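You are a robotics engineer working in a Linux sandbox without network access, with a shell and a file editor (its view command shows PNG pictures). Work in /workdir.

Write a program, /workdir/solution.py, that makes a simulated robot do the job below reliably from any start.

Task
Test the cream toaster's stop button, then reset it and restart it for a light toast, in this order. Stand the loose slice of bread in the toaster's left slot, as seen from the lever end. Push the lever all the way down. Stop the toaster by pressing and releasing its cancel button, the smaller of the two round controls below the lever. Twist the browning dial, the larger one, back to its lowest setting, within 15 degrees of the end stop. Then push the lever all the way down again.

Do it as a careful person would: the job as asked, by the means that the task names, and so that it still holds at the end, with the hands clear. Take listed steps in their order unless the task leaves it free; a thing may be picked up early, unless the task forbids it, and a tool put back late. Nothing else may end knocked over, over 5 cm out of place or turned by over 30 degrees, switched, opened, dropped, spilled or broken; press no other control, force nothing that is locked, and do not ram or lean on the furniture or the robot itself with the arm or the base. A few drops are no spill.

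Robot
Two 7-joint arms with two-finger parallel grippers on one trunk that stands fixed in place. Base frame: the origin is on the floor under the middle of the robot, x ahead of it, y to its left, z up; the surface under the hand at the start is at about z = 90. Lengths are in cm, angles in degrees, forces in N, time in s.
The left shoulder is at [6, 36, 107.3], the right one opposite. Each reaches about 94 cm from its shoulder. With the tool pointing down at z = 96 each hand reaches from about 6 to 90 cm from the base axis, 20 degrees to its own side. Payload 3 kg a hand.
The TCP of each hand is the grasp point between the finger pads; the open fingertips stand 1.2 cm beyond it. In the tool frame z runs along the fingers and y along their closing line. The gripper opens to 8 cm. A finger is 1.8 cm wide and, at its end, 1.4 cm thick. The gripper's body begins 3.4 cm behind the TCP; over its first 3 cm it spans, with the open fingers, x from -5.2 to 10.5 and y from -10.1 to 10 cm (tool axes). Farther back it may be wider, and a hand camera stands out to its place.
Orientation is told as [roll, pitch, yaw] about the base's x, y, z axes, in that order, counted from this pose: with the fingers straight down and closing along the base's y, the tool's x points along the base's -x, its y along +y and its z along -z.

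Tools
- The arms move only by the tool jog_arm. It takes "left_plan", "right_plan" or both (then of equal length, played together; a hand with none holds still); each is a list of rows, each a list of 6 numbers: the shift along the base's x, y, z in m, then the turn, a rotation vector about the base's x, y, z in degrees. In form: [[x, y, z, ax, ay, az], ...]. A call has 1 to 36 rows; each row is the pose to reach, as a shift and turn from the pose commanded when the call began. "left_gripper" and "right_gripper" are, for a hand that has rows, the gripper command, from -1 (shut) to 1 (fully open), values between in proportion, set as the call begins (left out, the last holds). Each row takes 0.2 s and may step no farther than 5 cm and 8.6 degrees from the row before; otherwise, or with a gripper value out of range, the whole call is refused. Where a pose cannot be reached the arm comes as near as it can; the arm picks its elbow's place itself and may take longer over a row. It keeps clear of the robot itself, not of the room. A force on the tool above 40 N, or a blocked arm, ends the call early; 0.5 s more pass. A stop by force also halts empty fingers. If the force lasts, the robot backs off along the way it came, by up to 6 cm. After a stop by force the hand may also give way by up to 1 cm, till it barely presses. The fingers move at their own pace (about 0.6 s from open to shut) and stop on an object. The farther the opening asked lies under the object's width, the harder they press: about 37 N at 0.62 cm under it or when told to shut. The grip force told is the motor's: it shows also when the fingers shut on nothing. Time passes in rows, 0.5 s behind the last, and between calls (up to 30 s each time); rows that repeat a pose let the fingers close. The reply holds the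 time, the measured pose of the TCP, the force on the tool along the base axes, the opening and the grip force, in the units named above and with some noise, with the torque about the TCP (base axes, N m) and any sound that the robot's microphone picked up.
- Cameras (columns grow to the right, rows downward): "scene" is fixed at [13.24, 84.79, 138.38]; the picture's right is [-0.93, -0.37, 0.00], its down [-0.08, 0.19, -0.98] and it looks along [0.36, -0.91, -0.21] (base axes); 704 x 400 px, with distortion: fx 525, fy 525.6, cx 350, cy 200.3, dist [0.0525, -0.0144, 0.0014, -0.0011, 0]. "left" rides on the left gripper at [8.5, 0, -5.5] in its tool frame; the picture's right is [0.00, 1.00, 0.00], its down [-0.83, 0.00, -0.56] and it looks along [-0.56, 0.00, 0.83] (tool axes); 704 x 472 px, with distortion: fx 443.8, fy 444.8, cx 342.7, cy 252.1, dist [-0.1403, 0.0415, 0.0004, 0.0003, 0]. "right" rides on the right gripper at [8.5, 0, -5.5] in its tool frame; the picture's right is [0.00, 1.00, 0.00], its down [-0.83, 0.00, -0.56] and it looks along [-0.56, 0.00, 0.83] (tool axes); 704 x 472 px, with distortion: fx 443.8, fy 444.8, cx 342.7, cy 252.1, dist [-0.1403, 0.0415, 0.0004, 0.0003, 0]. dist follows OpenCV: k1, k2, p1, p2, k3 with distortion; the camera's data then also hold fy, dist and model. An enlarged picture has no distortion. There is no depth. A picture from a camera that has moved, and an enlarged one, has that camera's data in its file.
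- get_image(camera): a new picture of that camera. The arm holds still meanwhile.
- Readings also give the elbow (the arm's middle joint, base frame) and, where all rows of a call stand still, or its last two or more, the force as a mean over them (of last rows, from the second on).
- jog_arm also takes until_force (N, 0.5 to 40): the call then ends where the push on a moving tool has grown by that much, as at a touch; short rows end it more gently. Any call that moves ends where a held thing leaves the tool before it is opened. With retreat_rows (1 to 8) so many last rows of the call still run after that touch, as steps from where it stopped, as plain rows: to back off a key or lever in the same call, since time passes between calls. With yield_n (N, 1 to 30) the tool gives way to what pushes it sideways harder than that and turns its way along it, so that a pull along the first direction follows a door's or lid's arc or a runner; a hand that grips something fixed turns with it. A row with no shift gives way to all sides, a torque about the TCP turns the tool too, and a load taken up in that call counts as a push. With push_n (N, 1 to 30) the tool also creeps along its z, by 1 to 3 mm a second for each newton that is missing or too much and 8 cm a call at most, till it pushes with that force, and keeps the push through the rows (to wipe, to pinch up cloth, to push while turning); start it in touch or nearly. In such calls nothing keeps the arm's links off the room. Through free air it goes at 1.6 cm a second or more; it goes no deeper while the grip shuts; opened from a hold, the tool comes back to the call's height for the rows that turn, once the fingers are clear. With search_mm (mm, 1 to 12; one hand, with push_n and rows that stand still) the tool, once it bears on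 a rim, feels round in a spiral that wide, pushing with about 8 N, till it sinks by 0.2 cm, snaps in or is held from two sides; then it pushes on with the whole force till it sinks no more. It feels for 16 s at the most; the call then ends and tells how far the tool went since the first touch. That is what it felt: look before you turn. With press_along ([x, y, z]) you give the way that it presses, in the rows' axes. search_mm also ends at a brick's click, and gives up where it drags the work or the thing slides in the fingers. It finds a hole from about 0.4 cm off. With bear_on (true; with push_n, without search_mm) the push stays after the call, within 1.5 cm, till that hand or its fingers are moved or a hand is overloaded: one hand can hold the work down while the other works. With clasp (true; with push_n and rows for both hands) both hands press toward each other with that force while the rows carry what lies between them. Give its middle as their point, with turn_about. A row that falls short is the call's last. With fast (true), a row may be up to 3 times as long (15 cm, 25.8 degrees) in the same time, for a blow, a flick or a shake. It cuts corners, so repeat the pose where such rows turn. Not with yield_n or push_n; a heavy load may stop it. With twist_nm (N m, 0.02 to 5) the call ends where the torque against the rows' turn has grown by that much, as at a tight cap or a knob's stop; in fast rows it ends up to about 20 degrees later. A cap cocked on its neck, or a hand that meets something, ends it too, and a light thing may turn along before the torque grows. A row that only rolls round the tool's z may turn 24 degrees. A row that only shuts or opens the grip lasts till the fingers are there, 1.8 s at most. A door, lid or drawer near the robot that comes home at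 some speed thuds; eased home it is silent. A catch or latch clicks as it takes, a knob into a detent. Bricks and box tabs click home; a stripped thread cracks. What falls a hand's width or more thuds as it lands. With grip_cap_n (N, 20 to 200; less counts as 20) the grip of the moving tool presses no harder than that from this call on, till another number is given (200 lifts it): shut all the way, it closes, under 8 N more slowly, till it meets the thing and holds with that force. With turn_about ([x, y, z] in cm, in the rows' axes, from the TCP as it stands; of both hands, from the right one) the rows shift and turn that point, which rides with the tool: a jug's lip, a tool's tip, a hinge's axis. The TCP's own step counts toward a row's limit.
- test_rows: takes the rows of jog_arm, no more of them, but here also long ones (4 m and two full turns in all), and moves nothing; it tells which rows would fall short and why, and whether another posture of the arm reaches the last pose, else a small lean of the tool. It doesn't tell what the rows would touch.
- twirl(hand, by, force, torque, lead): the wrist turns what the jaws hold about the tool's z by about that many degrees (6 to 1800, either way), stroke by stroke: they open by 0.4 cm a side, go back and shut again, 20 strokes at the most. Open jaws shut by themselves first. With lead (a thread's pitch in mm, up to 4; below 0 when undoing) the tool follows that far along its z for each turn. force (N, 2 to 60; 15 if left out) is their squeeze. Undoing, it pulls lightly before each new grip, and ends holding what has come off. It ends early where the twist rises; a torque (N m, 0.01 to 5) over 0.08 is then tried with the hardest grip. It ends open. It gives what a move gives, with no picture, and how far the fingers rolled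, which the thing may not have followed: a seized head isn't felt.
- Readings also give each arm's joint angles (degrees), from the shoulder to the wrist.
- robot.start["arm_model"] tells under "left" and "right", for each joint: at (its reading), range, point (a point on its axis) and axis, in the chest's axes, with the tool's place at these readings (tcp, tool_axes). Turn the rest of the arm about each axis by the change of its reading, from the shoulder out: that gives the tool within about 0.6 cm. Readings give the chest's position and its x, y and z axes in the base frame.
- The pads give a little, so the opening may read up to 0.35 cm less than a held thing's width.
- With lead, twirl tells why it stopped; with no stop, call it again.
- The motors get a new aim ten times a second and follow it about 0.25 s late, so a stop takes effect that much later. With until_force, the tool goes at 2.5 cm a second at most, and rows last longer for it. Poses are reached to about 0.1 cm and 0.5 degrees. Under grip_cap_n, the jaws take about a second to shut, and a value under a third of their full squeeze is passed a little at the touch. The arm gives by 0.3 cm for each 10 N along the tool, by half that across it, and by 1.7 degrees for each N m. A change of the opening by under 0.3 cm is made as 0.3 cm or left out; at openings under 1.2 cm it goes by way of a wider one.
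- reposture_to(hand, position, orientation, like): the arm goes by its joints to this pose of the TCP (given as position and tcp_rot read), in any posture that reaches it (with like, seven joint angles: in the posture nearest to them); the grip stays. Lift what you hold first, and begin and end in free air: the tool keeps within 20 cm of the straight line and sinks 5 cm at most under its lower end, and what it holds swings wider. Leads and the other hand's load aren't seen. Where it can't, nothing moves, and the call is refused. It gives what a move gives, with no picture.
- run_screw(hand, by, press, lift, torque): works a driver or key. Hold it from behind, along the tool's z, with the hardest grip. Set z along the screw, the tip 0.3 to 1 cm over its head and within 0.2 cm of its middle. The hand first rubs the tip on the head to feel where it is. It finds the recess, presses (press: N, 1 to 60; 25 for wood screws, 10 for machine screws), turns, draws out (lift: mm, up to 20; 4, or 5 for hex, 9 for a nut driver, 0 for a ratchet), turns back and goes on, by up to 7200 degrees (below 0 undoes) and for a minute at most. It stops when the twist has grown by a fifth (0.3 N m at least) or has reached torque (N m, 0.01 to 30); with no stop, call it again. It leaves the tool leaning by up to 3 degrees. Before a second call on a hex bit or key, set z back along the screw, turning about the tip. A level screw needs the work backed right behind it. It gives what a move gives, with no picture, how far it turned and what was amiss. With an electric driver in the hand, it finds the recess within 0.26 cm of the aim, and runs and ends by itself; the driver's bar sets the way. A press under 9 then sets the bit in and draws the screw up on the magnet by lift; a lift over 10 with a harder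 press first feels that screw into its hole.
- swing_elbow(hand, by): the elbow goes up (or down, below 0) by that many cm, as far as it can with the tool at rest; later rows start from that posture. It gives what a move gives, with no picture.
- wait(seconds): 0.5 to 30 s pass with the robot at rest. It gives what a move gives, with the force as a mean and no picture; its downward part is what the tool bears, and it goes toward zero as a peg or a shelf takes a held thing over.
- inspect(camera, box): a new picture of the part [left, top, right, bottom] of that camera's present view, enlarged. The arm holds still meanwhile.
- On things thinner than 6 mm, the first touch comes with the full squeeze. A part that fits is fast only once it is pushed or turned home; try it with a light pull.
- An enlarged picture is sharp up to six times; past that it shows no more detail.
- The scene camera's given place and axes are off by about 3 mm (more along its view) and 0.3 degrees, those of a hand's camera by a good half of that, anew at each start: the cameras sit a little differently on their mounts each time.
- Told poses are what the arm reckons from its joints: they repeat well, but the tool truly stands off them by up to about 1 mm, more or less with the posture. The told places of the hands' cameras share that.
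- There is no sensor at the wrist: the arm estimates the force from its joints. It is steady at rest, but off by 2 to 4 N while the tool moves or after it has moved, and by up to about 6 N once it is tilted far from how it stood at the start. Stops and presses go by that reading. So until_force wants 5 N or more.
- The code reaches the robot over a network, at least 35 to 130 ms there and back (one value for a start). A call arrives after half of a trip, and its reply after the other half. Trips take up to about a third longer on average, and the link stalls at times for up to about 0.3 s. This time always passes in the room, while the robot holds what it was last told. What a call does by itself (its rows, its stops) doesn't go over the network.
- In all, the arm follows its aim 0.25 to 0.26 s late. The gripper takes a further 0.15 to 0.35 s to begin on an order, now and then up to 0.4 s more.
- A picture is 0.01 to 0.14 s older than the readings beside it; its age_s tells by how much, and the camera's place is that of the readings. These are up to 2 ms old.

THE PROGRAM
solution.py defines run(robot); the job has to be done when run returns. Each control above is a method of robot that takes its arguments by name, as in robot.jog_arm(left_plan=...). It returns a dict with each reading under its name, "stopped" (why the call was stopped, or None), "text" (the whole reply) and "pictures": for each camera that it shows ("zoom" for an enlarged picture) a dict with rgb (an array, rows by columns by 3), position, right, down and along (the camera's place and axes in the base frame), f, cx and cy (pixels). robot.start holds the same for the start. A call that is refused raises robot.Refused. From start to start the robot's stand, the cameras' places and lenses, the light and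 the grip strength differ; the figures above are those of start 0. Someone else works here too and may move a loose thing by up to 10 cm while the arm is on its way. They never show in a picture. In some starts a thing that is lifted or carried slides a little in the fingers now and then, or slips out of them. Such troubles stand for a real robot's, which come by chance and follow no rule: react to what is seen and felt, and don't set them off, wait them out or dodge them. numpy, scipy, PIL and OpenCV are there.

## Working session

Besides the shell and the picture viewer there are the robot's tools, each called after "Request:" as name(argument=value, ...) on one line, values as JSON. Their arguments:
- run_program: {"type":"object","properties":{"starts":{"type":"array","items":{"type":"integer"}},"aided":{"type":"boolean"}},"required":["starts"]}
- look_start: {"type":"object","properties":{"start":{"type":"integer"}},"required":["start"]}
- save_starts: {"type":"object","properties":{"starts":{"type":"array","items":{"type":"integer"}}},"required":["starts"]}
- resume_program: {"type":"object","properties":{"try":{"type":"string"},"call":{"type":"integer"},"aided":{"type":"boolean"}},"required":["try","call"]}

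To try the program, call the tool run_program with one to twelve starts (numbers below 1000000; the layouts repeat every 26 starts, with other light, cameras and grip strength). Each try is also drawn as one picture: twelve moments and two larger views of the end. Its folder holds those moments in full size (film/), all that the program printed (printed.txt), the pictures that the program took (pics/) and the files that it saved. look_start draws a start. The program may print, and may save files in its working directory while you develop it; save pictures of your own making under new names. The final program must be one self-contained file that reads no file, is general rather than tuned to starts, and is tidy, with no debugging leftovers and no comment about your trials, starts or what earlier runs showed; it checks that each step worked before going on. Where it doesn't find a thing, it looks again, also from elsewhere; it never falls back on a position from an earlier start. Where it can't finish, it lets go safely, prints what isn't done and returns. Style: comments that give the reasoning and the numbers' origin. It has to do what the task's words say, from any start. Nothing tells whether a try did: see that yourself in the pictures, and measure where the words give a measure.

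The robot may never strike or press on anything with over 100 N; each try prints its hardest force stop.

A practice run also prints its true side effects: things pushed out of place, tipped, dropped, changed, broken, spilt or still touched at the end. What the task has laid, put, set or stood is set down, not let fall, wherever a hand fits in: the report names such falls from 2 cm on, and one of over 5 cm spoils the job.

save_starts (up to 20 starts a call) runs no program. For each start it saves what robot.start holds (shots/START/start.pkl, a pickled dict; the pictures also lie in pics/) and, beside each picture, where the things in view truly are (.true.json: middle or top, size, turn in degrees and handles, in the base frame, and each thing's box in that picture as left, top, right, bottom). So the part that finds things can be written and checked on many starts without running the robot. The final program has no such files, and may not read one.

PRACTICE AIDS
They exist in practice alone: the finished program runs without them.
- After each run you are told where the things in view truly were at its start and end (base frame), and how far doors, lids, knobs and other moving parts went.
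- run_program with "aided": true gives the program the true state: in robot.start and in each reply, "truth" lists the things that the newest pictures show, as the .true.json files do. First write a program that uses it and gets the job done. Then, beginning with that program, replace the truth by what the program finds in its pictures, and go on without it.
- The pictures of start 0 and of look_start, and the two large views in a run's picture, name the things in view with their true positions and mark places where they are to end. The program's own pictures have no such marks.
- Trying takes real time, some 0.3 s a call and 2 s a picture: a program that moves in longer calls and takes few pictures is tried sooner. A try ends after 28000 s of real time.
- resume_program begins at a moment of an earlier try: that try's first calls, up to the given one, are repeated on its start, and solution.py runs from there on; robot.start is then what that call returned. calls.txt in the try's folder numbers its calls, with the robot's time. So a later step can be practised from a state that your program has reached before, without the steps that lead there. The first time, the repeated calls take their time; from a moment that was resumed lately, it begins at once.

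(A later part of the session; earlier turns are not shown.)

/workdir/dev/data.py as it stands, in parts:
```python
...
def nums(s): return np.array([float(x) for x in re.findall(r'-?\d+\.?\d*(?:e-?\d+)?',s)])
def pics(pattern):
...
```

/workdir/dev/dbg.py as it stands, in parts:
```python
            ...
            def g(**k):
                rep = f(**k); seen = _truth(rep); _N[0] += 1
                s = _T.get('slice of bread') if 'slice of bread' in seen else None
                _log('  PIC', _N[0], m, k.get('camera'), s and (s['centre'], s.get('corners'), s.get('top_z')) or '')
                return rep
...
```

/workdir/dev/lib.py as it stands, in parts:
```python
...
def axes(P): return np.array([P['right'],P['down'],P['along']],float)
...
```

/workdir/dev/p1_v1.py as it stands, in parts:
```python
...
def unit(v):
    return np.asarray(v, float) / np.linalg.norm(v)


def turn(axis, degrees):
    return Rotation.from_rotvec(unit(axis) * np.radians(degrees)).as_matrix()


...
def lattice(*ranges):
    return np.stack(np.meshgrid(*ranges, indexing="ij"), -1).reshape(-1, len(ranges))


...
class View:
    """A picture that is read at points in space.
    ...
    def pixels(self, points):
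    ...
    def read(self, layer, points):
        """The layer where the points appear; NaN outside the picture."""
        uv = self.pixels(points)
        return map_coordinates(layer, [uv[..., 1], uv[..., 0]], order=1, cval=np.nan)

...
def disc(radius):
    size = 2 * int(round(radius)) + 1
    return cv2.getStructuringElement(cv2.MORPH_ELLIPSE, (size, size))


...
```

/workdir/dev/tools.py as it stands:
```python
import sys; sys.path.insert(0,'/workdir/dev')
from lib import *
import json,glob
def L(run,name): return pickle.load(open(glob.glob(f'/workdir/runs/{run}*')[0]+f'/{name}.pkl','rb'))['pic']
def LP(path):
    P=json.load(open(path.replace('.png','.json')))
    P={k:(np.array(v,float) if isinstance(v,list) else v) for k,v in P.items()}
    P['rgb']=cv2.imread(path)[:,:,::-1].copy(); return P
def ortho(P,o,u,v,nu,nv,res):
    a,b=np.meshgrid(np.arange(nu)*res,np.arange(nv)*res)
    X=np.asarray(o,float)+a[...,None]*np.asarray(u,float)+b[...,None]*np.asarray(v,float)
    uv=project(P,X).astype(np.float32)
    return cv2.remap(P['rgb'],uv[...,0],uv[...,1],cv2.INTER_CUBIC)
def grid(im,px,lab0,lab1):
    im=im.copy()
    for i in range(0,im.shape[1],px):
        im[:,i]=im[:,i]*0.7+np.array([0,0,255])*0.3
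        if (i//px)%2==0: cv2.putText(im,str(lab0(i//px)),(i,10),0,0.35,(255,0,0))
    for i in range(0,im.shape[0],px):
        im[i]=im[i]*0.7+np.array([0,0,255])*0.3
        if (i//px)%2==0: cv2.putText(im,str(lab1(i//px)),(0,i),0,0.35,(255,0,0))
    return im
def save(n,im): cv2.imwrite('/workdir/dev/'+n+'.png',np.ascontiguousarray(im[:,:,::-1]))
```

View /workdir/dev/m1.png

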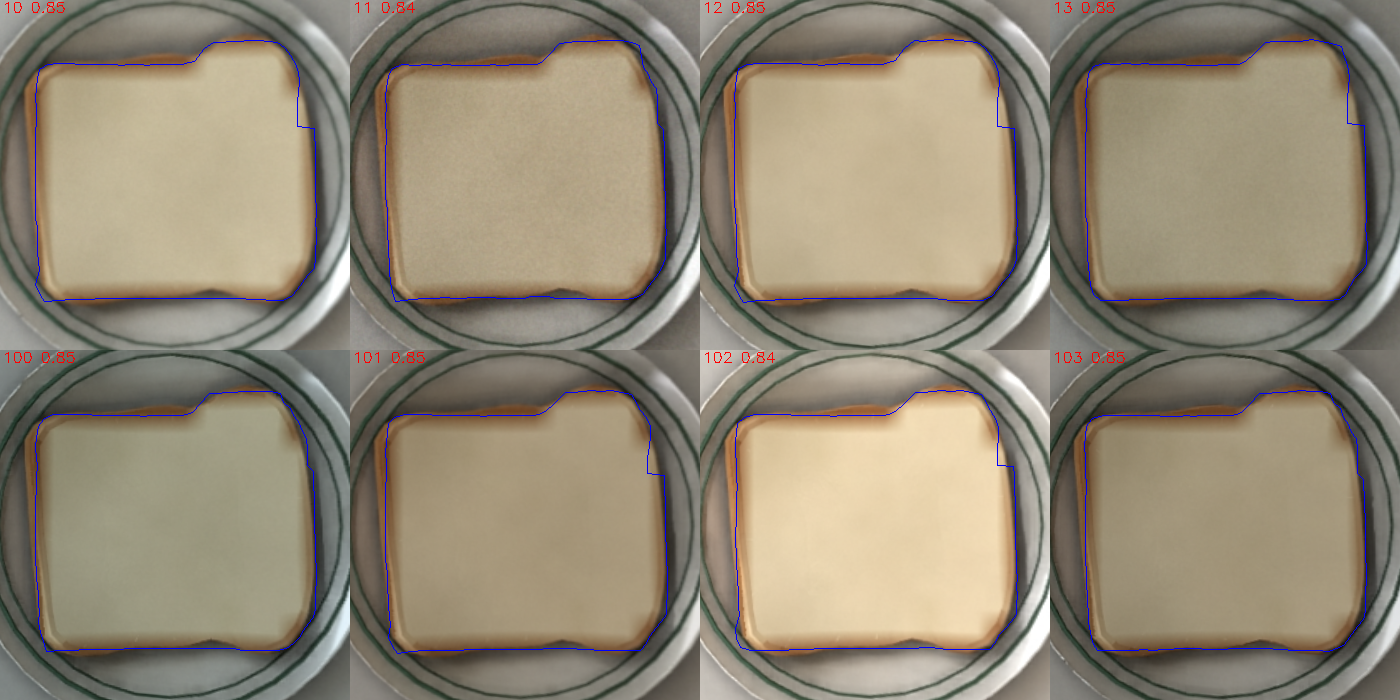

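```bash
cd /workdir/dev; cat > t13.py <<'EOF'
exec(open('p1_v1.py').read())
import tools as T, data
np.set_printoptions(precision=2,suppress=True,linewidth=170)
seen=set(); W=[]
a,b=np.meshgrid(np.arange(-7,7,.04),np.arange(7,-7,-.04))
for d in data.pics('01[56]_*'):
    if d['last'].startswith('look_down') and d['run'] not in seen:
        seen.add(d['run'])
        v=View(T.LP(d['file']),d['shift'],View(T.LP(d['first'])).grey)
        pl=data.nums([x for x in d['after'] if x.startswith('find_plate')][0])[:3]
        w=v.read(v.warmth,pl+2.6*Z+a[...,None]*X+b[...,None]*Y); W.append(w-np.median(w[100:250,100:250]))
w=np.mean(W,0)
for lev in(0.05,):
    m=(np.abs(w)<lev).astype(np.uint8); m=cv2.morphologyEx(m,cv2.MORPH_OPEN,disc(10))
    c=max(cv2.findContours(m,cv2.RETR_EXTERNAL,cv2.CHAIN_APPROX_NONE)[0],key=cv2.contourArea)
    p=cv2.approxPolyDP(c,2.5,True)[:,0]; P=np.column_stack([a[p[:,1],p[:,0]],b[p[:,1],p[:,0]]]); print(P.round(1).tolist())
im=cv2.applyColorMap((np.clip((w+.3)/1.0,0,1)*255).astype(np.uint8),cv2.COLORMAP_TURBO)
cv2.polylines(im,[p],True,(0,0,0),1)
cv2.imwrite('m1.png',cv2.resize(im,None,fx=2,fy=2))
print('row y=0',w[175,30:70:2],w[175,290:326:2]); print('col x=-1',w[50:90:2,150],w[270:310:2,150])
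EOF
python3 t13.py
```

```text
[[4.0, 4.7], [1.4, 4.7], [0.9, 4.0], [0.5, 3.8], [-4.4, 3.8], [-4.8, 3.6], [-5.0, -2.2], [-4.8, -3.8], [-4.6, -4.3], [2.2, -4.2], [3.8, -4.4], [4.2, -4.2], [4.3, -3.8], [5.0, -3.2], [5.0, 2.7], [4.3, 3.2], [4.2, 4.4]]
row y=0 [ 0.27  0.45  0.51  0.48  0.42  0.37  0.31  0.23  0.16  0.11  0.06  0.03  0.01  0.   -0.   -0.   -0.   -0.   -0.   -0.  ] [-0.01 -0.01 -0.    0.01  0.03  0.06  0.1   0.16  0.21  0.25  0.26  0.27  0.23  0.07 -0.07 -0.14 -0.17 -0.19]
col x=-1 [-0.13 -0.09  0.06  0.31  0.55  0.7   0.69  0.59  0.49  0.4   0.32  0.26  0.2   0.14  0.1   0.06  0.02  0.01  0.    0.  ] [-0.01 -0.01 -0.01 -0.01 -0.01  0.01  0.04  0.08  0.12  0.17  0.23  0.28  0.33  0.34  0.22  0.02 -0.08 -0.11 -0.11 -0.12]
```

View /workdir/dev/m1.png

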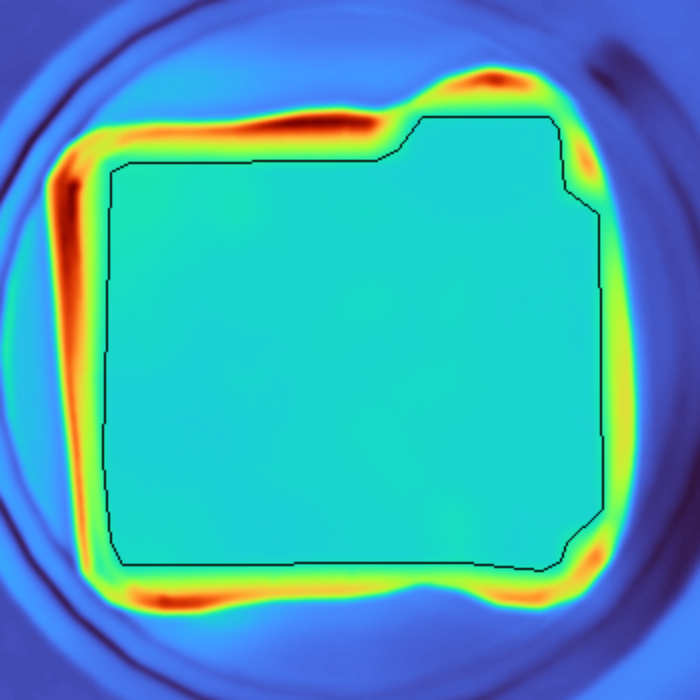

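```bash
cd /workdir/dev; cat > fs3.py <<'EOF'
CRUMB = ((-4.6, -4.3), (4.2, -4.3), (5.0, -3.2), (5.0, 2.7), (4.3, 3.2), (4.2, 4.7), (1.4, 4.7),
         (0.7, 3.8), (-4.8, 3.8), (-5.0, -2.2))
CRUST = 0.62

def refine(score, guess, span, rounds=5, steps=9, shrink=0.45):
    """Maximise score on a shrinking grid, which unlike a gradient copes with picture grain."""
    offsets = lattice(*[np.linspace(-s, s, steps if s else 1) for s in span])
    best = np.asarray(guess, float)
    for k in range(rounds):
        trials = best + offsets * shrink ** k
        values = score(trials)
        best = trials[values.argmax()]
    return best, values.max()


def crumb_rim(out):
    """Points round the slice's face in its own frame, this far outside the crumb's border."""
    points = []
    for a, b in zip(CRUMB, CRUMB[1:] + CRUMB[:1]):
        a, b = np.append(a, 0), np.append(b, 0)
        count = int(np.linalg.norm(b - a) / 0.8 + 0.5)
        points += [a + (b - a) * (k + 0.5) / count + out * unit(np.cross(b - a, Z))
                   for k in range(count)]
    return np.array(points)


def fit_slice(views, middle, axes, reach, span, **grid):
    rims = np.stack([crumb_rim(k * reach) for k in (-2, 0, 2)])

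    def posed(changes):
        spin = Rotation.from_rotvec(changes[..., 3:], degrees=True).as_matrix()
        return middle + changes[..., :3] @ axes.T, axes @ spin

    def score(changes):
        middles, spins = posed(changes)
        points = middles[:, None] + rims[:, None] @ spins.transpose(0, 2, 1)
        total = 0
        for view in views:
            crumb, border, crust = view.read(view.warmth, points)
            foot = np.tanh((crust - border) / 0.15) - np.tanh(np.abs(border - crumb) / 0.15)
            total += np.nan_to_num(foot).mean(-1) / len(views)
        return total - PRIOR * ((changes[:, 2] / 1.0) ** 2 + (changes[:, 3] / 15) ** 2 + (changes[:, 4] / 15) ** 2)

    change, quality = refine(score, np.zeros(6), span, **grid)
    return *posed(change), quality
PRIOR=0.0

def find_slice3(view, middle, u, v, half):
    cell = 0.25
    a, b = np.meshgrid(*[np.arange(-h, h, cell) for h in half])
    points = middle + a[..., None] * u + b[..., None] * v
    warmth = view.read(view.warmth, points).astype(np.float32)

    def moved(layer, offset):
        return cv2.warpAffine(layer, np.column_stack([np.eye(2), -offset[:2] / cell]), a.shape[::-1])

    sides = []
    for angle in range(0, 360, 10):
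        out, along = turn(Z, angle).T[:2]
        rise = np.nan_to_num(np.tanh((moved(warmth, 0.5 * out) - moved(warmth, -0.4 * out)) / 0.15))
        rise = np.max([moved(rise, r * out) for r in (4.1, 4.55, 5.0)], 0)
        sides.append(np.mean([moved(rise, t * along) for t in np.linspace(-3.3, 3.3, 7)], 0))
    votes = np.reshape(sides, (4, 9, *a.shape)).mean(0)
    angle, row, column = np.unravel_index(votes.argmax(), votes.shape)
    plane = np.column_stack([u, v, np.cross(u, v)])
    fits = [fit_slice([view], points[row, column], plane @ turn(Z, 10 * angle + more) * (1, flip, 1),
                      0.3, (0.8, 0.8, 0, 0, 0, 8), rounds=2)
            for more in range(0, 360, 90) for flip in (-1, 1)]
    return *max(fits, key=lambda fit: fit[2]), votes.max()
EOF
cat > t14.py <<'EOF'
exec(open('p1_v1.py').read()); exec(open('fs3.py').read())
import tools as T, data, time, sys, itertools
from multiprocessing import Pool
np.set_printoptions(precision=2,suppress=True,linewidth=190)
GAIN=float(sys.argv[1])
D=[d for d in data.pics('01[4-6]_*') if d['zoom']]
G=[list(g) for _,g in itertools.groupby(D,key=lambda d:d['run'])]
def load(d):
    P=T.LP(d['file']); P['rgb']=np.clip(P['rgb']*GAIN,0,255).astype(np.uint8)
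    v=View(P,d['shift'],View(T.LP(d['first'])).grey); tcp,axes=d['pose']['right']
    v.origin=(v.origin-tcp)@axes; v.axes=v.axes@axes; v.rgb=P['rgb']; return v
def tile(v,m,A,txt):
    im=np.ascontiguousarray(v.rgb[:,:,::-1]); uv=v.pixels(m+crumb_rim(CRUST)@A.T)
    for p in uv: cv2.circle(im,tuple(int(x) for x in p),2,(255,0,0),-1)
    c=uv.mean(0); r=np.abs(uv-c).max()*1.15; im=cv2.getRectSubPix(im,(int(2*r),int(2*r)),tuple(map(float,c))); im=cv2.resize(im,(200,200),interpolation=cv2.INTER_AREA)
    cv2.putText(im,txt,(2,12),0,.45,(0,0,255)); return im
def one(g):
    if g[0]['run'].endswith('100'): g=g[1:]
    V=[load(d) for d in g]; ax=g[0]['pose']['right'][1]; up=ax.T@Z; along=np.cross(Y,up); t=time.time()
    m,A,q,votes=find_slice3(V[0],-3.5*up+0.4*Y,along,up,(6+6,6+6))
    if len(V)<2: return f"{g[0]['run']} votes {votes:.2f} q {q:.2f}",[tile(V[0],m,A,'')]*3
    m2,A2,q2=fit_slice(V[:2],m,A,0.2,(0.4,0.4,0.4,5,5,3),rounds=14,steps=3,shrink=0.85); t=time.time()-t
    n=A2[:,2]*np.sign(A2[1,2]); old=g[2]['plane']
    s=f"{g[0]['run']} votes {votes:.2f} q {q:.2f} q2 {q2:.2f} t {t:.1f} n {n[[0,2]]} off {n@m2:.2f} old {old[0][[0,2]]} {old[1]:.2f}"
    m3,A3,q3=fit_slice([V[-1]],m2,A2,0.3,(1.5,1.5,0,0,0,12),rounds=4)
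    s+=f" hover q {q3:.2f} d {(m3-m2)@np.array([along,up]).T} ang {np.degrees(np.arcsin(A2[:,1]@A3[:,0])):.1f}"
    m4,A4,q4=fit_slice(V[:2]+V[-1:],m2,A2,0.2,(0.3,0.3,0.3,4,4,2),rounds=12,steps=3,shrink=0.85); n=A4[:,2]*np.sign(A4[1,2])
    s+=f" | 3v q {q4:.2f} n {n[[0,2]]} off {n@m4:.2f}"
    return s,[tile(V[0],m2,A2,g[0]['run']),tile(V[1],m2,A2,f'{q2:.2f}'),tile(V[-1],m3,A3,f'{q3:.2f}')]
with Pool(2) as p: R=p.map(one,G)
for r in R: print(r[0][4:].replace('start',''))
S=R[::2][:8]
cv2.imwrite('m1.png',np.vstack([np.hstack(S[k][1]+S[k+1][1]) for k in range(0,8,2)]))
EOF
python3 t14.py 1.0
```

```text
0 votes 0.84 q 0.18 q2 0.39 t 0.4 n [ 0.03 -0.12] off -0.04 old [ 0.05 -0.01] 0.59 hover q 0.35 d [ 0.14 -0.29] ang 9.1 | 3v q 0.31 n [ 0.03 -0.12] off -0.01
2 votes 0.86 q 0.19 q2 0.17 t 0.4 n [-0.21 -0.08] off -1.42 old [ 0.07 -0.05] 0.38 hover q 0.02 d [ 1.15 -0.16] ang -1.8 | 3v q 0.10 n [-0.21 -0.08] off -1.41
3 votes 0.83 q 0.37 q2 0.54 t 0.4 n [ 0.04 -0.04] off 0.30 old [ 0.03 -0.03] 0.56 hover q 0.53 d [ 0.   -0.21] ang 1.5 | 3v q 0.48 n [ 0.05 -0.05] off 0.31
4 votes 0.85 q 0.23 q2 0.41 t 0.4 n [ 0.06 -0.06] off 0.25 old [-0.02 -0.03] 0.46 hover q 0.34 d [ 0.05 -0.34] ang 9.5 | 3v q 0.33 n [ 0.04 -0.1 ] off 0.05
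10 votes 0.87 q 0.21 q2 0.15 t 0.4 n [-0.05  0.06] off 0.66 old [ 0.06 -0.07] 0.16 hover q 0.21 d [-1.48  0.04] ang -5.8 | 3v q 0.09 n [-0.05  0.06] off 0.71
11 votes 0.84 q 0.16 q2 0.15 t 0.4 n [-0.04 -0.03] off 0.45 old [ 0.09 -0.12] 0.35 hover q 0.17 d [-1.34 -0.64] ang 4.7 | 3v q 0.07 n [-0.03 -0.03] off 0.39
12 votes 0.83 q 0.30 q2 0.17 t 0.4 n [-0.01  0.01] off 0.56 old [ 0.05 -0.02] 0.24 hover q 0.19 d [-0.61 -0.32] ang 14.3 | 3v q 0.11 n [0.02 0.03] off 0.95
13 votes 0.86 q 0.21 q2 0.15 t 0.4 n [-0.08 -0.22] off -0.62 old [ 0.1  -0.07] 0.42 hover q 0.17 d [ 0.52 -0.42] ang -14.0 | 3v q 0.08 n [-0.09 -0.17] off -0.27
14 votes 0.86 q 0.23 q2 0.22 t 0.4 n [-0.09 -0.09] off -0.81 old [ 0.07 -0.06] 0.32 hover q 0.15 d [ 0.55 -0.21] ang -10.8 | 3v q 0.15 n [-0.09 -0.09] off -0.81
15 votes 0.88 q 0.29 q2 0.20 t 0.4 n [0.01 0.01] off 0.80 old [ 0.04 -0.06] 0.22 hover q 0.14 d [0.41 0.04] ang 7.0 | 3v q 0.13 n [0.03 0.02] off 0.93
16 votes 0.86 q 0.22 q2 0.17 t 0.4 n [-0.06 -0.06] off 0.05 old [ 0.09 -0.1 ] 0.34 hover q 0.21 d [ 1.68 -0.34] ang -12.4 | 3v q 0.09 n [-0.06 -0.06] off 0.05
5 votes 0.87 q 0.19 q2 0.40 t 0.4 n [ 0.03 -0.16] off -0.02 old [ 0.09 -0.08] 0.32 hover q 0.27 d [-0.06  0.13] ang 9.0 | 3v q 0.29 n [ 0.04 -0.12] off 0.18
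6 votes 0.86 q 0.22 q2 0.41 t 0.4 n [ 0.05 -0.08] off 0.03 old [0.08 0.  ] 0.34 hover q 0.24 d [ 0.39 -0.12] ang 10.0 | 3v q 0.28 n [ 0.04 -0.08] off 0.01
7 votes 0.83 q 0.21 q2 0.41 t 0.4 n [ 0.03 -0.16] off -0.18 old [ 0.07 -0.03] 0.48 hover q 0.28 d [-0.01 -0.14] ang 14.4 | 3v q 0.29 n [ 0.04 -0.12] off 0.05
8 votes 0.82 q 0.29 q2 0.13 t 0.4 n [-0.06 -0.05] off -0.05 old [ 0.03 -0.05] 0.29 hover q 0.14 d [-1.5  -0.14] ang 3.0 | 3v q 0.05 n [-0.06 -0.05] off -0.05
9 votes 0.88 q 0.31 q2 0.55 t 0.4 n [ 0.02 -0.11] off 0.07 old [ 0.06 -0.05] 0.37 hover q 0.47 d [-0.05  0.03] ang 2.2 | 3v q 0.50 n [ 0.03 -0.1 ] off 0.10
100 votes 0.74 q 0.13 q2 0.31 t 0.4 n [ 0.04 -0.17] off -0.32 old [ 0.1  -0.14] -0.03 hover q 0.23 d [ 0.27 -0.07] ang 15.6 | 3v q 0.17 n [ 0.04 -0.17] off -0.37
101 votes 0.90 q 0.40
102 votes 0.85 q 0.17 q2 0.18 t 0.4 n [-0.17 -0.06] off -1.25 old [ 0.07 -0.09] 0.28 hover q 0.19 d [-0.18  1.62] ang 15.6 | 3v q 0.11 n [-0.17 -0.12] off -1.29
103 votes 0.81 q 0.36 q2 0.21 t 0.4 n [-0.16 -0.03] off -0.19 old [ 0.1  -0.08] 0.51 hover q 0.25 d [0.67 0.1 ] ang 6.9 | 3v q 0.17 n [-0.16  0.05] off 0.43
104 votes 0.86 q 0.27 q2 0.40 t 0.4 n [ 0.04 -0.15] off -0.23 old [ 0.1  -0.06] 0.49 hover q 0.23 d [ 1.58 -0.03] ang 8.8 | 3v q 0.28 n [ 0.07 -0.06] off 0.33
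105 votes 0.87 q 0.20 q2 0.18 t 0.4 n [-0.1  -0.01] off -0.71 old [ 0.07 -0.08] 0.44 hover q 0.13 d [1.16 1.82] ang 14.1 | 3v q 0.11 n [-0.08 -0.  ] off -0.52
106 votes 0.84 q 0.24 q2 0.16 t 0.4 n [-0.   -0.06] off 0.35 old [ 0.08 -0.07] 0.29 hover q 0.14 d [-1.15 -0.16] ang -5.0 | 3v q 0.11 n [ 0.03 -0.05] off 0.63
107 votes 0.79 q 0.15 q2 0.18 t 0.4 n [-0.01 -0.02] off 1.03 old [ 0.12 -0.12] 0.35 hover q 0.14 d [0.97 0.67] ang -3.9 | 3v q 0.13 n [0.01 0.03] off 1.66
108 votes 0.87 q 0.30 q2 0.18 t 0.4 n [-0.02 -0.05] off 0.36 old [ 0.08 -0.08] 0.35 hover q 0.12 d [-0.97  0.19] ang 9.6 | 3v q 0.13 n [0.02 0.01] off 0.99
109 votes 0.86 q 0.19 q2 0.17 t 0.4 n [ 0.   -0.05] off 0.61 old [ 0.1  -0.06] 0.32 hover q 0.15 d [-0.96  0.02] ang -7.5 | 3v q 0.13 n [ 0.01 -0.06] off 0.64
110 votes 0.84 q 0.35 q2 0.41 t 0.4 n [ 0.07 -0.13] off -0.09 old [ 0.09 -0.08] 0.32 hover q 0.26 d [ 0.44 -0.49] ang 11.1 | 3v q 0.29 n [ 0.06 -0.17] off -0.19
111 votes 0.83 q 0.24 q2 0.18 t 0.4 n [-0.07 -0.14] off 0.44 old [ 0.09 -0.09] 0.36 hover q 0.19 d [-1.06 -0.26] ang -2.8 | 3v q 0.17 n [-0.07 -0.14] off 0.43
```

View /workdir/dev/m1.png

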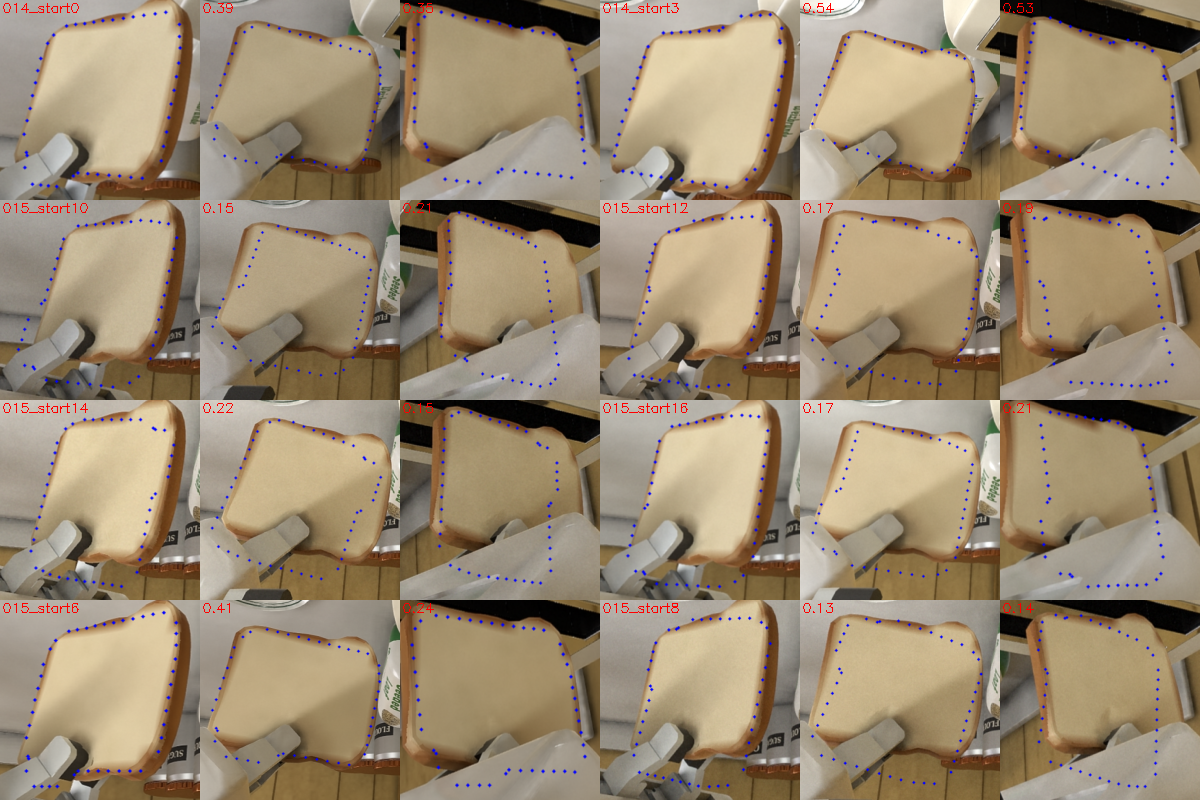

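```bash
cd /workdir/dev; python3 - <<'EOF'
s=open('fs3.py').read()
s=s[:s.index("    fits = [fit_slice")]+"""    return [(points[row, column], plane @ turn(Z, 10 * angle + more) * (1, flip, 1))
            for more in range(0, 360, 90) for flip in (-1, 1)], votes.max()
"""
open('fs3.py','w').write(s)
s=open('t14.py').read()
a=s.index("    m,A,q,votes=find_slice3"); b=s.index("    n=A2[:,2]")
s=s[:a]+"""    H,votes=find_slice3(V[min(1,len(V)-1)],-3.5*up+0.4*Y,along,up,(12,12))
    F=[fit_slice(V[:2],m,A,0.3,(0.5,0.5,0.4,5,5,5),rounds=8,steps=3,shrink=0.8) for m,A in H]
    qs=np.sort([f[2] for f in F])[::-1]; m,A,q=max(F,key=lambda f:f[2])
    if len(V)<2: return f"{g[0]['run']} votes {votes:.2f} q {qs}",[tile(V[0],m,A,'')]*3
    m2,A2,q2=fit_slice(V[:2],m,A,0.2,(0.2,0.2,0.2,3,3,2),rounds=10,steps=3,shrink=0.8); t=time.time()-t
"""+s[b:]
s=s.replace("q {q:.2f} q2","q {qs[:3]} q2")
open('t14.py','w').write(s)
EOF
python3 t14.py 1.0
```

```text
0 votes 0.73 q [0.58 0.47 0.47] q2 0.51 t 1.1 n [ 0.08 -0.07] off 0.32 old [ 0.05 -0.01] 0.59 hover q 0.52 d [ 0.02 -0.07] ang 1.9 | 3v q 0.47 n [ 0.08 -0.06] off 0.35
2 votes 0.75 q [0.59 0.48 0.48] q2 0.51 t 1.1 n [ 0.08 -0.09] off 0.15 old [ 0.07 -0.05] 0.38 hover q 0.51 d [ 0.03 -0.17] ang 0.9 | 3v q 0.45 n [ 0.08 -0.09] off 0.21
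3 votes 0.75 q [0.6  0.49 0.47] q2 0.55 t 1.0 n [ 0.05 -0.05] off 0.28 old [ 0.03 -0.03] 0.56 hover q 0.53 d [-0.05 -0.19] ang 1.6 | 3v q 0.48 n [ 0.05 -0.05] off 0.29
4 votes 0.76 q [0.54 0.46 0.44] q2 0.54 t 1.0 n [ 0.06 -0.06] off 0.24 old [-0.02 -0.03] 0.46 hover q 0.54 d [-0.02 -0.13] ang 3.2 | 3v q 0.47 n [ 0.06 -0.08] off 0.18
10 votes 0.75 q [0.65 0.49 0.45] q2 0.56 t 1.2 n [ 0.07 -0.09] off 0.26 old [ 0.06 -0.07] 0.16 hover q 0.44 d [-0.12 -0.06] ang -0.3 | 3v q 0.52 n [ 0.07 -0.09] off 0.26
11 votes 0.73 q [0.6  0.42 0.41] q2 0.56 t 1.2 n [ 0.07 -0.15] off 0.19 old [ 0.09 -0.12] 0.35 hover q 0.15 d [0.74 1.  ] ang -16.9 | 3v q 0.40 n [ 0.04 -0.09] off 0.11
12 votes 0.79 q [0.58 0.5  0.48] q2 0.53 t 1.1 n [ 0.07 -0.04] off 0.29 old [ 0.05 -0.02] 0.24 hover q 0.54 d [ 0.1  -0.24] ang 2.7 | 3v q 0.45 n [ 0.06 -0.05] off 0.31
13 votes 0.76 q [0.59 0.45 0.44] q2 0.55 t 1.0 n [ 0.1  -0.07] off 0.37 old [ 0.1  -0.07] 0.42 hover q 0.51 d [-0.01 -0.18] ang 1.4 | 3v q 0.48 n [ 0.1  -0.07] off 0.37
14 votes 0.77 q [0.62 0.47 0.44] q2 0.56 t 0.9 n [ 0.03 -0.11] off -0.01 old [ 0.07 -0.06] 0.32 hover q 0.50 d [ 0.16 -0.14] ang 2.4 | 3v q 0.46 n [ 0.04 -0.1 ] off 0.13
15 votes 0.76 q [0.62 0.52 0.46] q2 0.52 t 0.9 n [ 0.06 -0.07] off 0.21 old [ 0.04 -0.06] 0.22 hover q 0.48 d [ 0.04 -0.04] ang 1.2 | 3v q 0.49 n [ 0.05 -0.09] off 0.21
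16 votes 0.76 q [0.63 0.45 0.41] q2 0.58 t 0.9 n [ 0.06 -0.12] off 0.19 old [ 0.09 -0.1 ] 0.34 hover q 0.31 d [-0.29  0.05] ang -0.0 | 3v q 0.49 n [ 0.06 -0.1 ] off 0.23
5 votes 0.75 q [0.63 0.52 0.44] q2 0.55 t 0.9 n [ 0.04 -0.13] off 0.12 old [ 0.09 -0.08] 0.32 hover q 0.42 d [-0.16 -0.07] ang -0.0 | 3v q 0.49 n [ 0.07 -0.09] off 0.34
6 votes 0.78 q [0.62 0.5  0.47] q2 0.56 t 1.0 n [ 0.08 -0.03] off 0.36 old [0.08 0.  ] 0.34 hover q 0.47 d [ 0.24 -0.27] ang 2.7 | 3v q 0.46 n [ 0.06 -0.06] off 0.13
7 votes 0.73 q [0.6  0.47 0.46] q2 0.53 t 1.0 n [ 0.06 -0.09] off 0.19 old [ 0.07 -0.03] 0.48 hover q 0.50 d [-0.01 -0.1 ] ang 2.3 | 3v q 0.48 n [ 0.07 -0.07] off 0.29
8 votes 0.80 q [0.6  0.45 0.44] q2 0.58 t 1.0 n [ 0.05 -0.07] off 0.27 old [ 0.03 -0.05] 0.29 hover q 0.40 d [-0.67 -0.47] ang 5.3 | 3v q 0.38 n [-0.   -0.07] off -0.23
9 votes 0.75 q [0.61 0.52 0.47] q2 0.55 t 1.0 n [ 0.02 -0.09] off 0.11 old [ 0.06 -0.05] 0.37 hover q 0.49 d [0. 0.] ang 2.3 | 3v q 0.50 n [ 0.04 -0.1 ] off 0.10
100 votes 0.65 q [0.49 0.44 0.42] q2 0.38 t 0.9 n [ 0.1  -0.04] off 0.35 old [ 0.1  -0.14] -0.03 hover q 0.27 d [0.23 0.06] ang -1.6 | 3v q 0.31 n [ 0.1  -0.06] off 0.44
101 votes 0.90 q [0.66 0.58 0.57 0.51 0.5  0.5  0.45 0.35]
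102 votes 0.78 q [0.6  0.48 0.45] q2 0.57 t 0.9 n [ 0.08 -0.1 ] off 0.27 old [ 0.07 -0.09] 0.28 hover q 0.50 d [ 0.01 -0.09] ang 2.1 | 3v q 0.50 n [ 0.08 -0.1 ] off 0.27
103 votes 0.74 q [0.57 0.46 0.42] q2 0.54 t 0.9 n [ 0.13 -0.11] off 0.34 old [ 0.1  -0.08] 0.51 hover q 0.40 d [-0.17  0.01] ang 1.2 | 3v q 0.49 n [ 0.14 -0.09] off 0.42
104 votes 0.77 q [0.58 0.45 0.41] q2 0.56 t 1.0 n [ 0.07 -0.08] off 0.23 old [ 0.1  -0.06] 0.49 hover q 0.38 d [-0.21  0.05] ang 0.9 | 3v q 0.49 n [ 0.09 -0.06] off 0.38
105 votes 0.77 q [0.56 0.44 0.44] q2 0.58 t 1.0 n [ 0.09 -0.1 ] off 0.44 old [ 0.07 -0.08] 0.44 hover q 0.34 d [-0.34  0.23] ang 0.9 | 3v q 0.48 n [ 0.1  -0.08] off 0.46
106 votes 0.74 q [0.56 0.46 0.41] q2 0.53 t 0.9 n [ 0.09 -0.07] off 0.17 old [ 0.08 -0.07] 0.29 hover q 0.51 d [ 0.15 -0.11] ang 2.4 | 3v q 0.45 n [ 0.1  -0.08] off 0.28
107 votes 0.76 q [0.61 0.47 0.47] q2 0.55 t 1.0 n [ 0.13 -0.13] off 0.36 old [ 0.12 -0.12] 0.35 hover q 0.14 d [1.35 0.51] ang -4.6 | 3v q 0.42 n [ 0.13 -0.11] off 0.31
108 votes 0.77 q [0.6  0.44 0.43] q2 0.60 t 0.9 n [ 0.05 -0.09] off 0.22 old [ 0.08 -0.08] 0.35 hover q 0.43 d [-0.17 -0.02] ang 0.6 | 3v q 0.52 n [ 0.05 -0.09] off 0.21
109 votes 0.76 q [0.61 0.47 0.46] q2 0.56 t 0.9 n [ 0.06 -0.1 ] off 0.24 old [ 0.1  -0.06] 0.32 hover q 0.45 d [-0.15 -0.18] ang -0.0 | 3v q 0.48 n [ 0.05 -0.11] off 0.17
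110 votes 0.77 q [0.58 0.45 0.43] q2 0.58 t 0.9 n [ 0.11 -0.07] off 0.32 old [ 0.09 -0.08] 0.32 hover q 0.45 d [ 0.18 -0.3 ] ang 1.8 | 3v q 0.46 n [ 0.1  -0.08] off 0.27
111 votes 0.75 q [0.6  0.46 0.46] q2 0.55 t 0.9 n [ 0.08 -0.12] off 0.27 old [ 0.09 -0.09] 0.36 hover q 0.56 d [0.02 0.08] ang 3.0 | 3v q 0.56 n [ 0.09 -0.12] off 0.32
```

View /workdir/dev/m1.png

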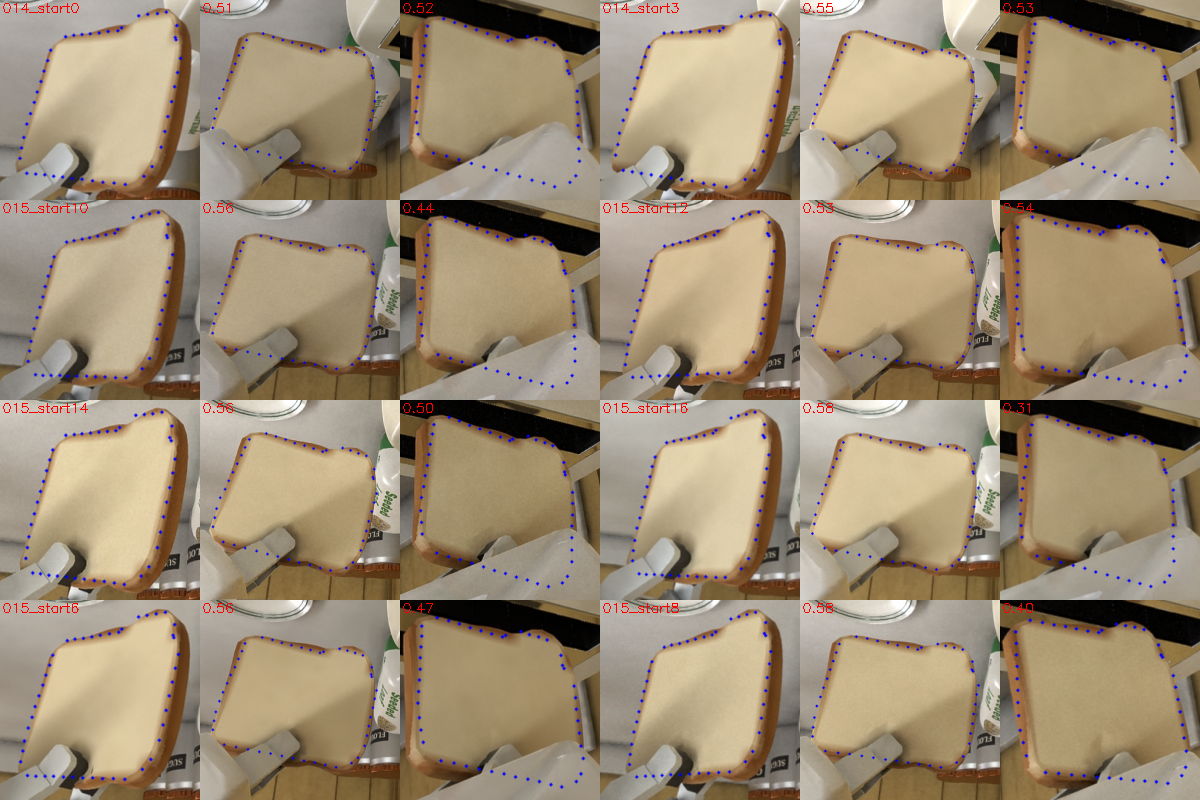

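```bash
cd /workdir/dev; python3 - <<'EOF'
s=open('t14.py').read()
a=s.index("    m3,A3,q3="); b=s.index("    return s,[tile")
s=s[:a]+"""    s=f"{g[0]['run']} votes {votes:.2f} q {qs[:2]} q2 {q2:.2f} n {n[[0,2]]} off {n@m2:.2f}"
    for reach,span,kw in((0.3,(0.6,0.6,0.3,3,3,5),dict(rounds=8,steps=3,shrink=0.8)),(0.4,(1.2,1.2,0,0,0,10),dict(rounds=4))):
        m3,A3,q3=fit_slice([V[-1]],m2,A2,reach,span,**kw); n=A3[:,2]*np.sign(A3[1,2])
        s+=f" | {q3:.2f} d {(m3-m2)@np.array([along,up]).T} ang {np.degrees(np.arcsin(A2[:,1]@A3[:,0])):.1f}"
"""+s[b:]
s=s.replace("S=R[::2][:8]","S=[r for r in R if r[0].split()[0].split('start')[1] in ('11','107','16','105','100','101','104','8')]")
open('t14.py','w').write(s)
EOF
python3 t14.py 1.0 | cut -c1-150 | sed -n '5,30p'; echo; python3 t14.py 1.5 | cut -c1-150 | sed -n '5,30p'
```

```text
10 votes 0.75 q [0.65 0.49] q2 0.56 n [ 0.07 -0.09] off 0.26 | 0.52 d [ 0.17 -0.18] ang -0.0 | 0.34 d [0.05 0.01] ang -0.5
11 votes 0.73 q [0.6  0.42] q2 0.56 n [ 0.07 -0.15] off 0.19 | 0.50 d [ 0.06 -0.23] ang -0.2 | 0.12 d [1.   0.91] ang -9.5
12 votes 0.79 q [0.58 0.5 ] q2 0.53 n [ 0.07 -0.04] off 0.29 | 0.57 d [ 0.01 -0.2 ] ang 2.5 | 0.45 d [-0.09 -0.11] ang 0.8
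13 votes 0.76 q [0.59 0.45] q2 0.55 n [ 0.1  -0.07] off 0.37 | 0.51 d [ 0.05 -0.24] ang 2.0 | 0.46 d [-0.15 -0.1 ] ang 0.3
14 votes 0.77 q [0.62 0.47] q2 0.56 n [ 0.03 -0.11] off -0.01 | 0.54 d [ 0.02 -0.19] ang 1.4 | 0.42 d [ 0.02 -0.1 ] ang 2.5
15 votes 0.76 q [0.62 0.52] q2 0.52 n [ 0.06 -0.07] off 0.21 | 0.53 d [-0.01  0.  ] ang 1.3 | 0.41 d [-0.06 -0.01] ang -0.6
16 votes 0.76 q [0.63 0.45] q2 0.58 n [ 0.06 -0.12] off 0.19 | 0.51 d [ 0.04 -0.22] ang -0.1 | 0.17 d [0.85 1.  ] ang -16.0
5 votes 0.75 q [0.63 0.52] q2 0.55 n [ 0.04 -0.13] off 0.12 | 0.49 d [-0.06 -0.18] ang 1.0 | 0.31 d [-0.19  0.03] ang 0.7
6 votes 0.78 q [0.62 0.5 ] q2 0.56 n [ 0.08 -0.03] off 0.36 | 0.57 d [ 0.15 -0.18] ang 2.7 | 0.57 d [ 0.12 -0.12] ang 1.4
7 votes 0.73 q [0.6  0.47] q2 0.53 n [ 0.06 -0.09] off 0.19 | 0.56 d [-0.05 -0.13] ang 2.7 | 0.41 d [-0.12 -0.06] ang 0.2
8 votes 0.80 q [0.6  0.45] q2 0.58 n [ 0.05 -0.07] off 0.27 | 0.49 d [-0.59 -0.39] ang 8.1 | 0.28 d [0.84 0.31] ang -9.1
9 votes 0.75 q [0.61 0.52] q2 0.55 n [ 0.02 -0.09] off 0.11 | 0.54 d [-0.17 -0.02] ang 0.9 | 0.47 d [-0.17  0.  ] ang 1.3
100 votes 0.65 q [0.49 0.44] q2 0.38 n [ 0.1  -0.04] off 0.35 | 0.34 d [ 0.9  -0.43] ang -2.5 | 0.39 d [ 0.34 -0.22] ang -1.1
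101 votes 0.90 q [0.66 0.58 0.57 0.51 0.5  0.5  0.45 0.35]
102 votes 0.78 q [0.6  0.48] q2 0.57 n [ 0.08 -0.1 ] off 0.27 | 0.51 d [ 0.26 -0.22] ang 1.7 | 0.39 d [-0.16  0.01] ang -0.1
103 votes 0.74 q [0.57 0.46] q2 0.54 n [ 0.13 -0.11] off 0.34 | 0.50 d [ 0.54 -0.66] ang 0.5 | 0.31 d [-0.05  0.1 ] ang 1.1
104 votes 0.77 q [0.58 0.45] q2 0.56 n [ 0.07 -0.08] off 0.23 | 0.51 d [ 0.01 -0.05] ang 2.1 | 0.29 d [-0.05  0.1 ] ang 0.6
105 votes 0.77 q [0.56 0.44] q2 0.58 n [ 0.09 -0.1 ] off 0.44 | 0.50 d [ 0.07 -0.19] ang 3.1 | 0.24 d [-0.16  0.15] ang 2.0
106 votes 0.74 q [0.56 0.46] q2 0.53 n [ 0.09 -0.07] off 0.17 | 0.51 d [-0.03 -0.  ] ang 2.6 | 0.43 d [ 0.04 -0.06] ang -0.0
107 votes 0.76 q [0.61 0.47] q2 0.55 n [ 0.13 -0.13] off 0.36 | 0.52 d [ 0.01 -0.03] ang 1.7 | 0.18 d [0.22 0.28] ang -2.1
108 votes 0.77 q [0.6  0.44] q2 0.60 n [ 0.05 -0.09] off 0.22 | 0.51 d [ 0.03 -0.13] ang 1.0 | 0.33 d [-0.04  0.07] ang 0.2
109 votes 0.76 q [0.61 0.47] q2 0.56 n [ 0.06 -0.1 ] off 0.24 | 0.51 d [ 0.64 -0.65] ang 1.8 | 0.41 d [-0.1 -0.1] ang -1.2
110 votes 0.77 q [0.58 0.45] q2 0.58 n [ 0.11 -0.07] off 0.32 | 0.50 d [-0.   -0.14] ang 1.1 | 0.52 d [ 0.1  -0.24] ang 0.5
111 votes 0.75 q [0.6  0.46] q2 0.55 n [ 0.08 -0.12] off 0.27 | 0.65 d [ 0.13 -0.32] ang 1.4 | 0.15 d [0.14 0.22] ang 3.9

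10 votes 0.78 q [0.67 0.49] q2 0.62 n [ 0.08 -0.08] off 0.32 | 0.51 d [ 0.   -0.04] ang -1.3 | 0.32 d [ 0.16 -0.01] ang 0.5
11 votes 0.80 q [0.63 0.48] q2 0.62 n [ 0.09 -0.15] off 0.22 | 0.47 d [ 0.03 -0.1 ] ang -0.0 | 0.09 d [0.86 0.93] ang -12.0
12 votes 0.87 q [0.65 0.49] q2 0.60 n [ 0.08 -0.04] off 0.35 | 0.57 d [ 0.01 -0.2 ] ang 2.6 | 0.40 d [-0.09 -0.1 ] ang 1.1
13 votes 0.79 q [0.6  0.44] q2 0.60 n [ 0.11 -0.07] off 0.42 | 0.51 d [ 0.04 -0.21] ang 1.5 | 0.44 d [-0.15 -0.1 ] ang 0.2
14 votes 0.83 q [0.65 0.5 ] q2 0.62 n [ 0.05 -0.11] off -0.01 | 0.55 d [-0.21 -0.01] ang 2.3 | 0.45 d [ 0.06 -0.15] ang 1.6
15 votes 0.77 q [0.62 0.5 ] q2 0.56 n [ 0.07 -0.06] off 0.28 | 0.52 d [-0.01  0.  ] ang 1.3 | 0.42 d [-0.06 -0.04] ang -0.6
16 votes 0.85 q [0.66 0.51] q2 0.66 n [ 0.08 -0.12] off 0.23 | 0.49 d [ 0.05 -0.25] ang -0.1 | 0.16 d [0.03 0.  ] ang -1.1
5 votes 0.77 q [0.62 0.46] q2 0.59 n [ 0.07 -0.09] off 0.34 | 0.49 d [ 0.19 -0.37] ang 1.6 | 0.39 d [-0.27 -0.02] ang 0.2
6 votes 0.84 q [0.59 0.48] q2 0.64 n [ 0.1  -0.03] off 0.44 | 0.58 d [-0.22 -0.04] ang 2.0 | 0.56 d [ 0.07 -0.1 ] ang 0.9
7 votes 0.79 q [0.64 0.48] q2 0.62 n [ 0.09 -0.06] off 0.42 | 0.55 d [ 0.48 -0.41] ang 2.6 | 0.43 d [ 0.02 -0.07] ang 1.1
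8 votes 0.87 q [0.64 0.47] q2 0.66 n [ 0.06 -0.06] off 0.35 | 0.47 d [-0.32 -0.44] ang 8.2 | 0.26 d [0.61 0.18] ang -7.5
9 votes 0.79 q [0.63 0.5 ] q2 0.61 n [ 0.05 -0.06] off 0.33 | 0.53 d [ 0.01 -0.04] ang 0.8 | 0.52 d [-0.1  -0.05] ang 1.4
100 votes 0.68 q [0.49 0.46] q2 0.38 n [ 0.11 -0.04] off 0.52 | 0.37 d [-0.05  0.02] ang -2.9 | 0.41 d [ 0.09 -0.22] ang -1.4
101 votes 0.82 q [0.73 0.64 0.57 0.56 0.55 0.55 0.53 0.43]
102 votes 0.85 q [0.63 0.48] q2 0.64 n [ 0.09 -0.09] off 0.34 | 0.51 d [-0.07 -0.01] ang 2.8 | 0.39 d [-0.16  0.01] ang -0.2
103 votes 0.78 q [0.58 0.43] q2 0.51 n [ 0.16 -0.17] off -0.26 | 0.51 d [0.04 0.03] ang 3.4 | 0.21 d [0.47 0.03] ang -1.3
104 votes 0.86 q [0.61 0.47] q2 0.62 n [ 0.1  -0.08] off 0.40 | 0.52 d [-0.11 -0.08] ang 1.6 | 0.30 d [-0.1   0.03] ang 0.1
105 votes 0.86 q [0.66 0.5 ] q2 0.64 n [ 0.09 -0.1 ] off 0.40 | 0.48 d [ 0.02 -0.  ] ang 1.1 | 0.19 d [-0.15  0.28] ang 1.4
106 votes 0.80 q [0.63 0.47] q2 0.58 n [ 0.09 -0.08] off 0.20 | 0.51 d [-0.07 -0.01] ang 3.1 | 0.38 d [ 0.02 -0.13] ang 0.3
107 votes 0.81 q [0.6 0.5] q2 0.61 n [ 0.13 -0.13] off 0.38 | 0.52 d [0.01 0.  ] ang 2.5 | 0.20 d [0.22 0.28] ang -1.9
108 votes 0.87 q [0.64 0.47] q2 0.66 n [ 0.05 -0.1 ] off 0.21 | 0.52 d [ 0.03 -0.16] ang 0.7 | 0.34 d [-0.    0.03] ang -0.2
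109 votes 0.80 q [0.64 0.48] q2 0.61 n [ 0.07 -0.1 ] off 0.22 | 0.49 d [-0.17 -0.18] ang 1.0 | 0.37 d [-0.06 -0.14] ang -1.0
110 votes 0.78 q [0.61 0.46] q2 0.64 n [ 0.11 -0.08] off 0.35 | 0.51 d [ 0.   -0.17] ang 1.9 | 0.52 d [ 0.03 -0.22] ang 0.5
111 votes 0.79 q [0.63 0.47] q2 0.62 n [ 0.1 -0.1] off 0.41 | 0.66 d [ 0.11 -0.24] ang -0.2 | 0.17 d [0.14 0.19] ang 4.1
```

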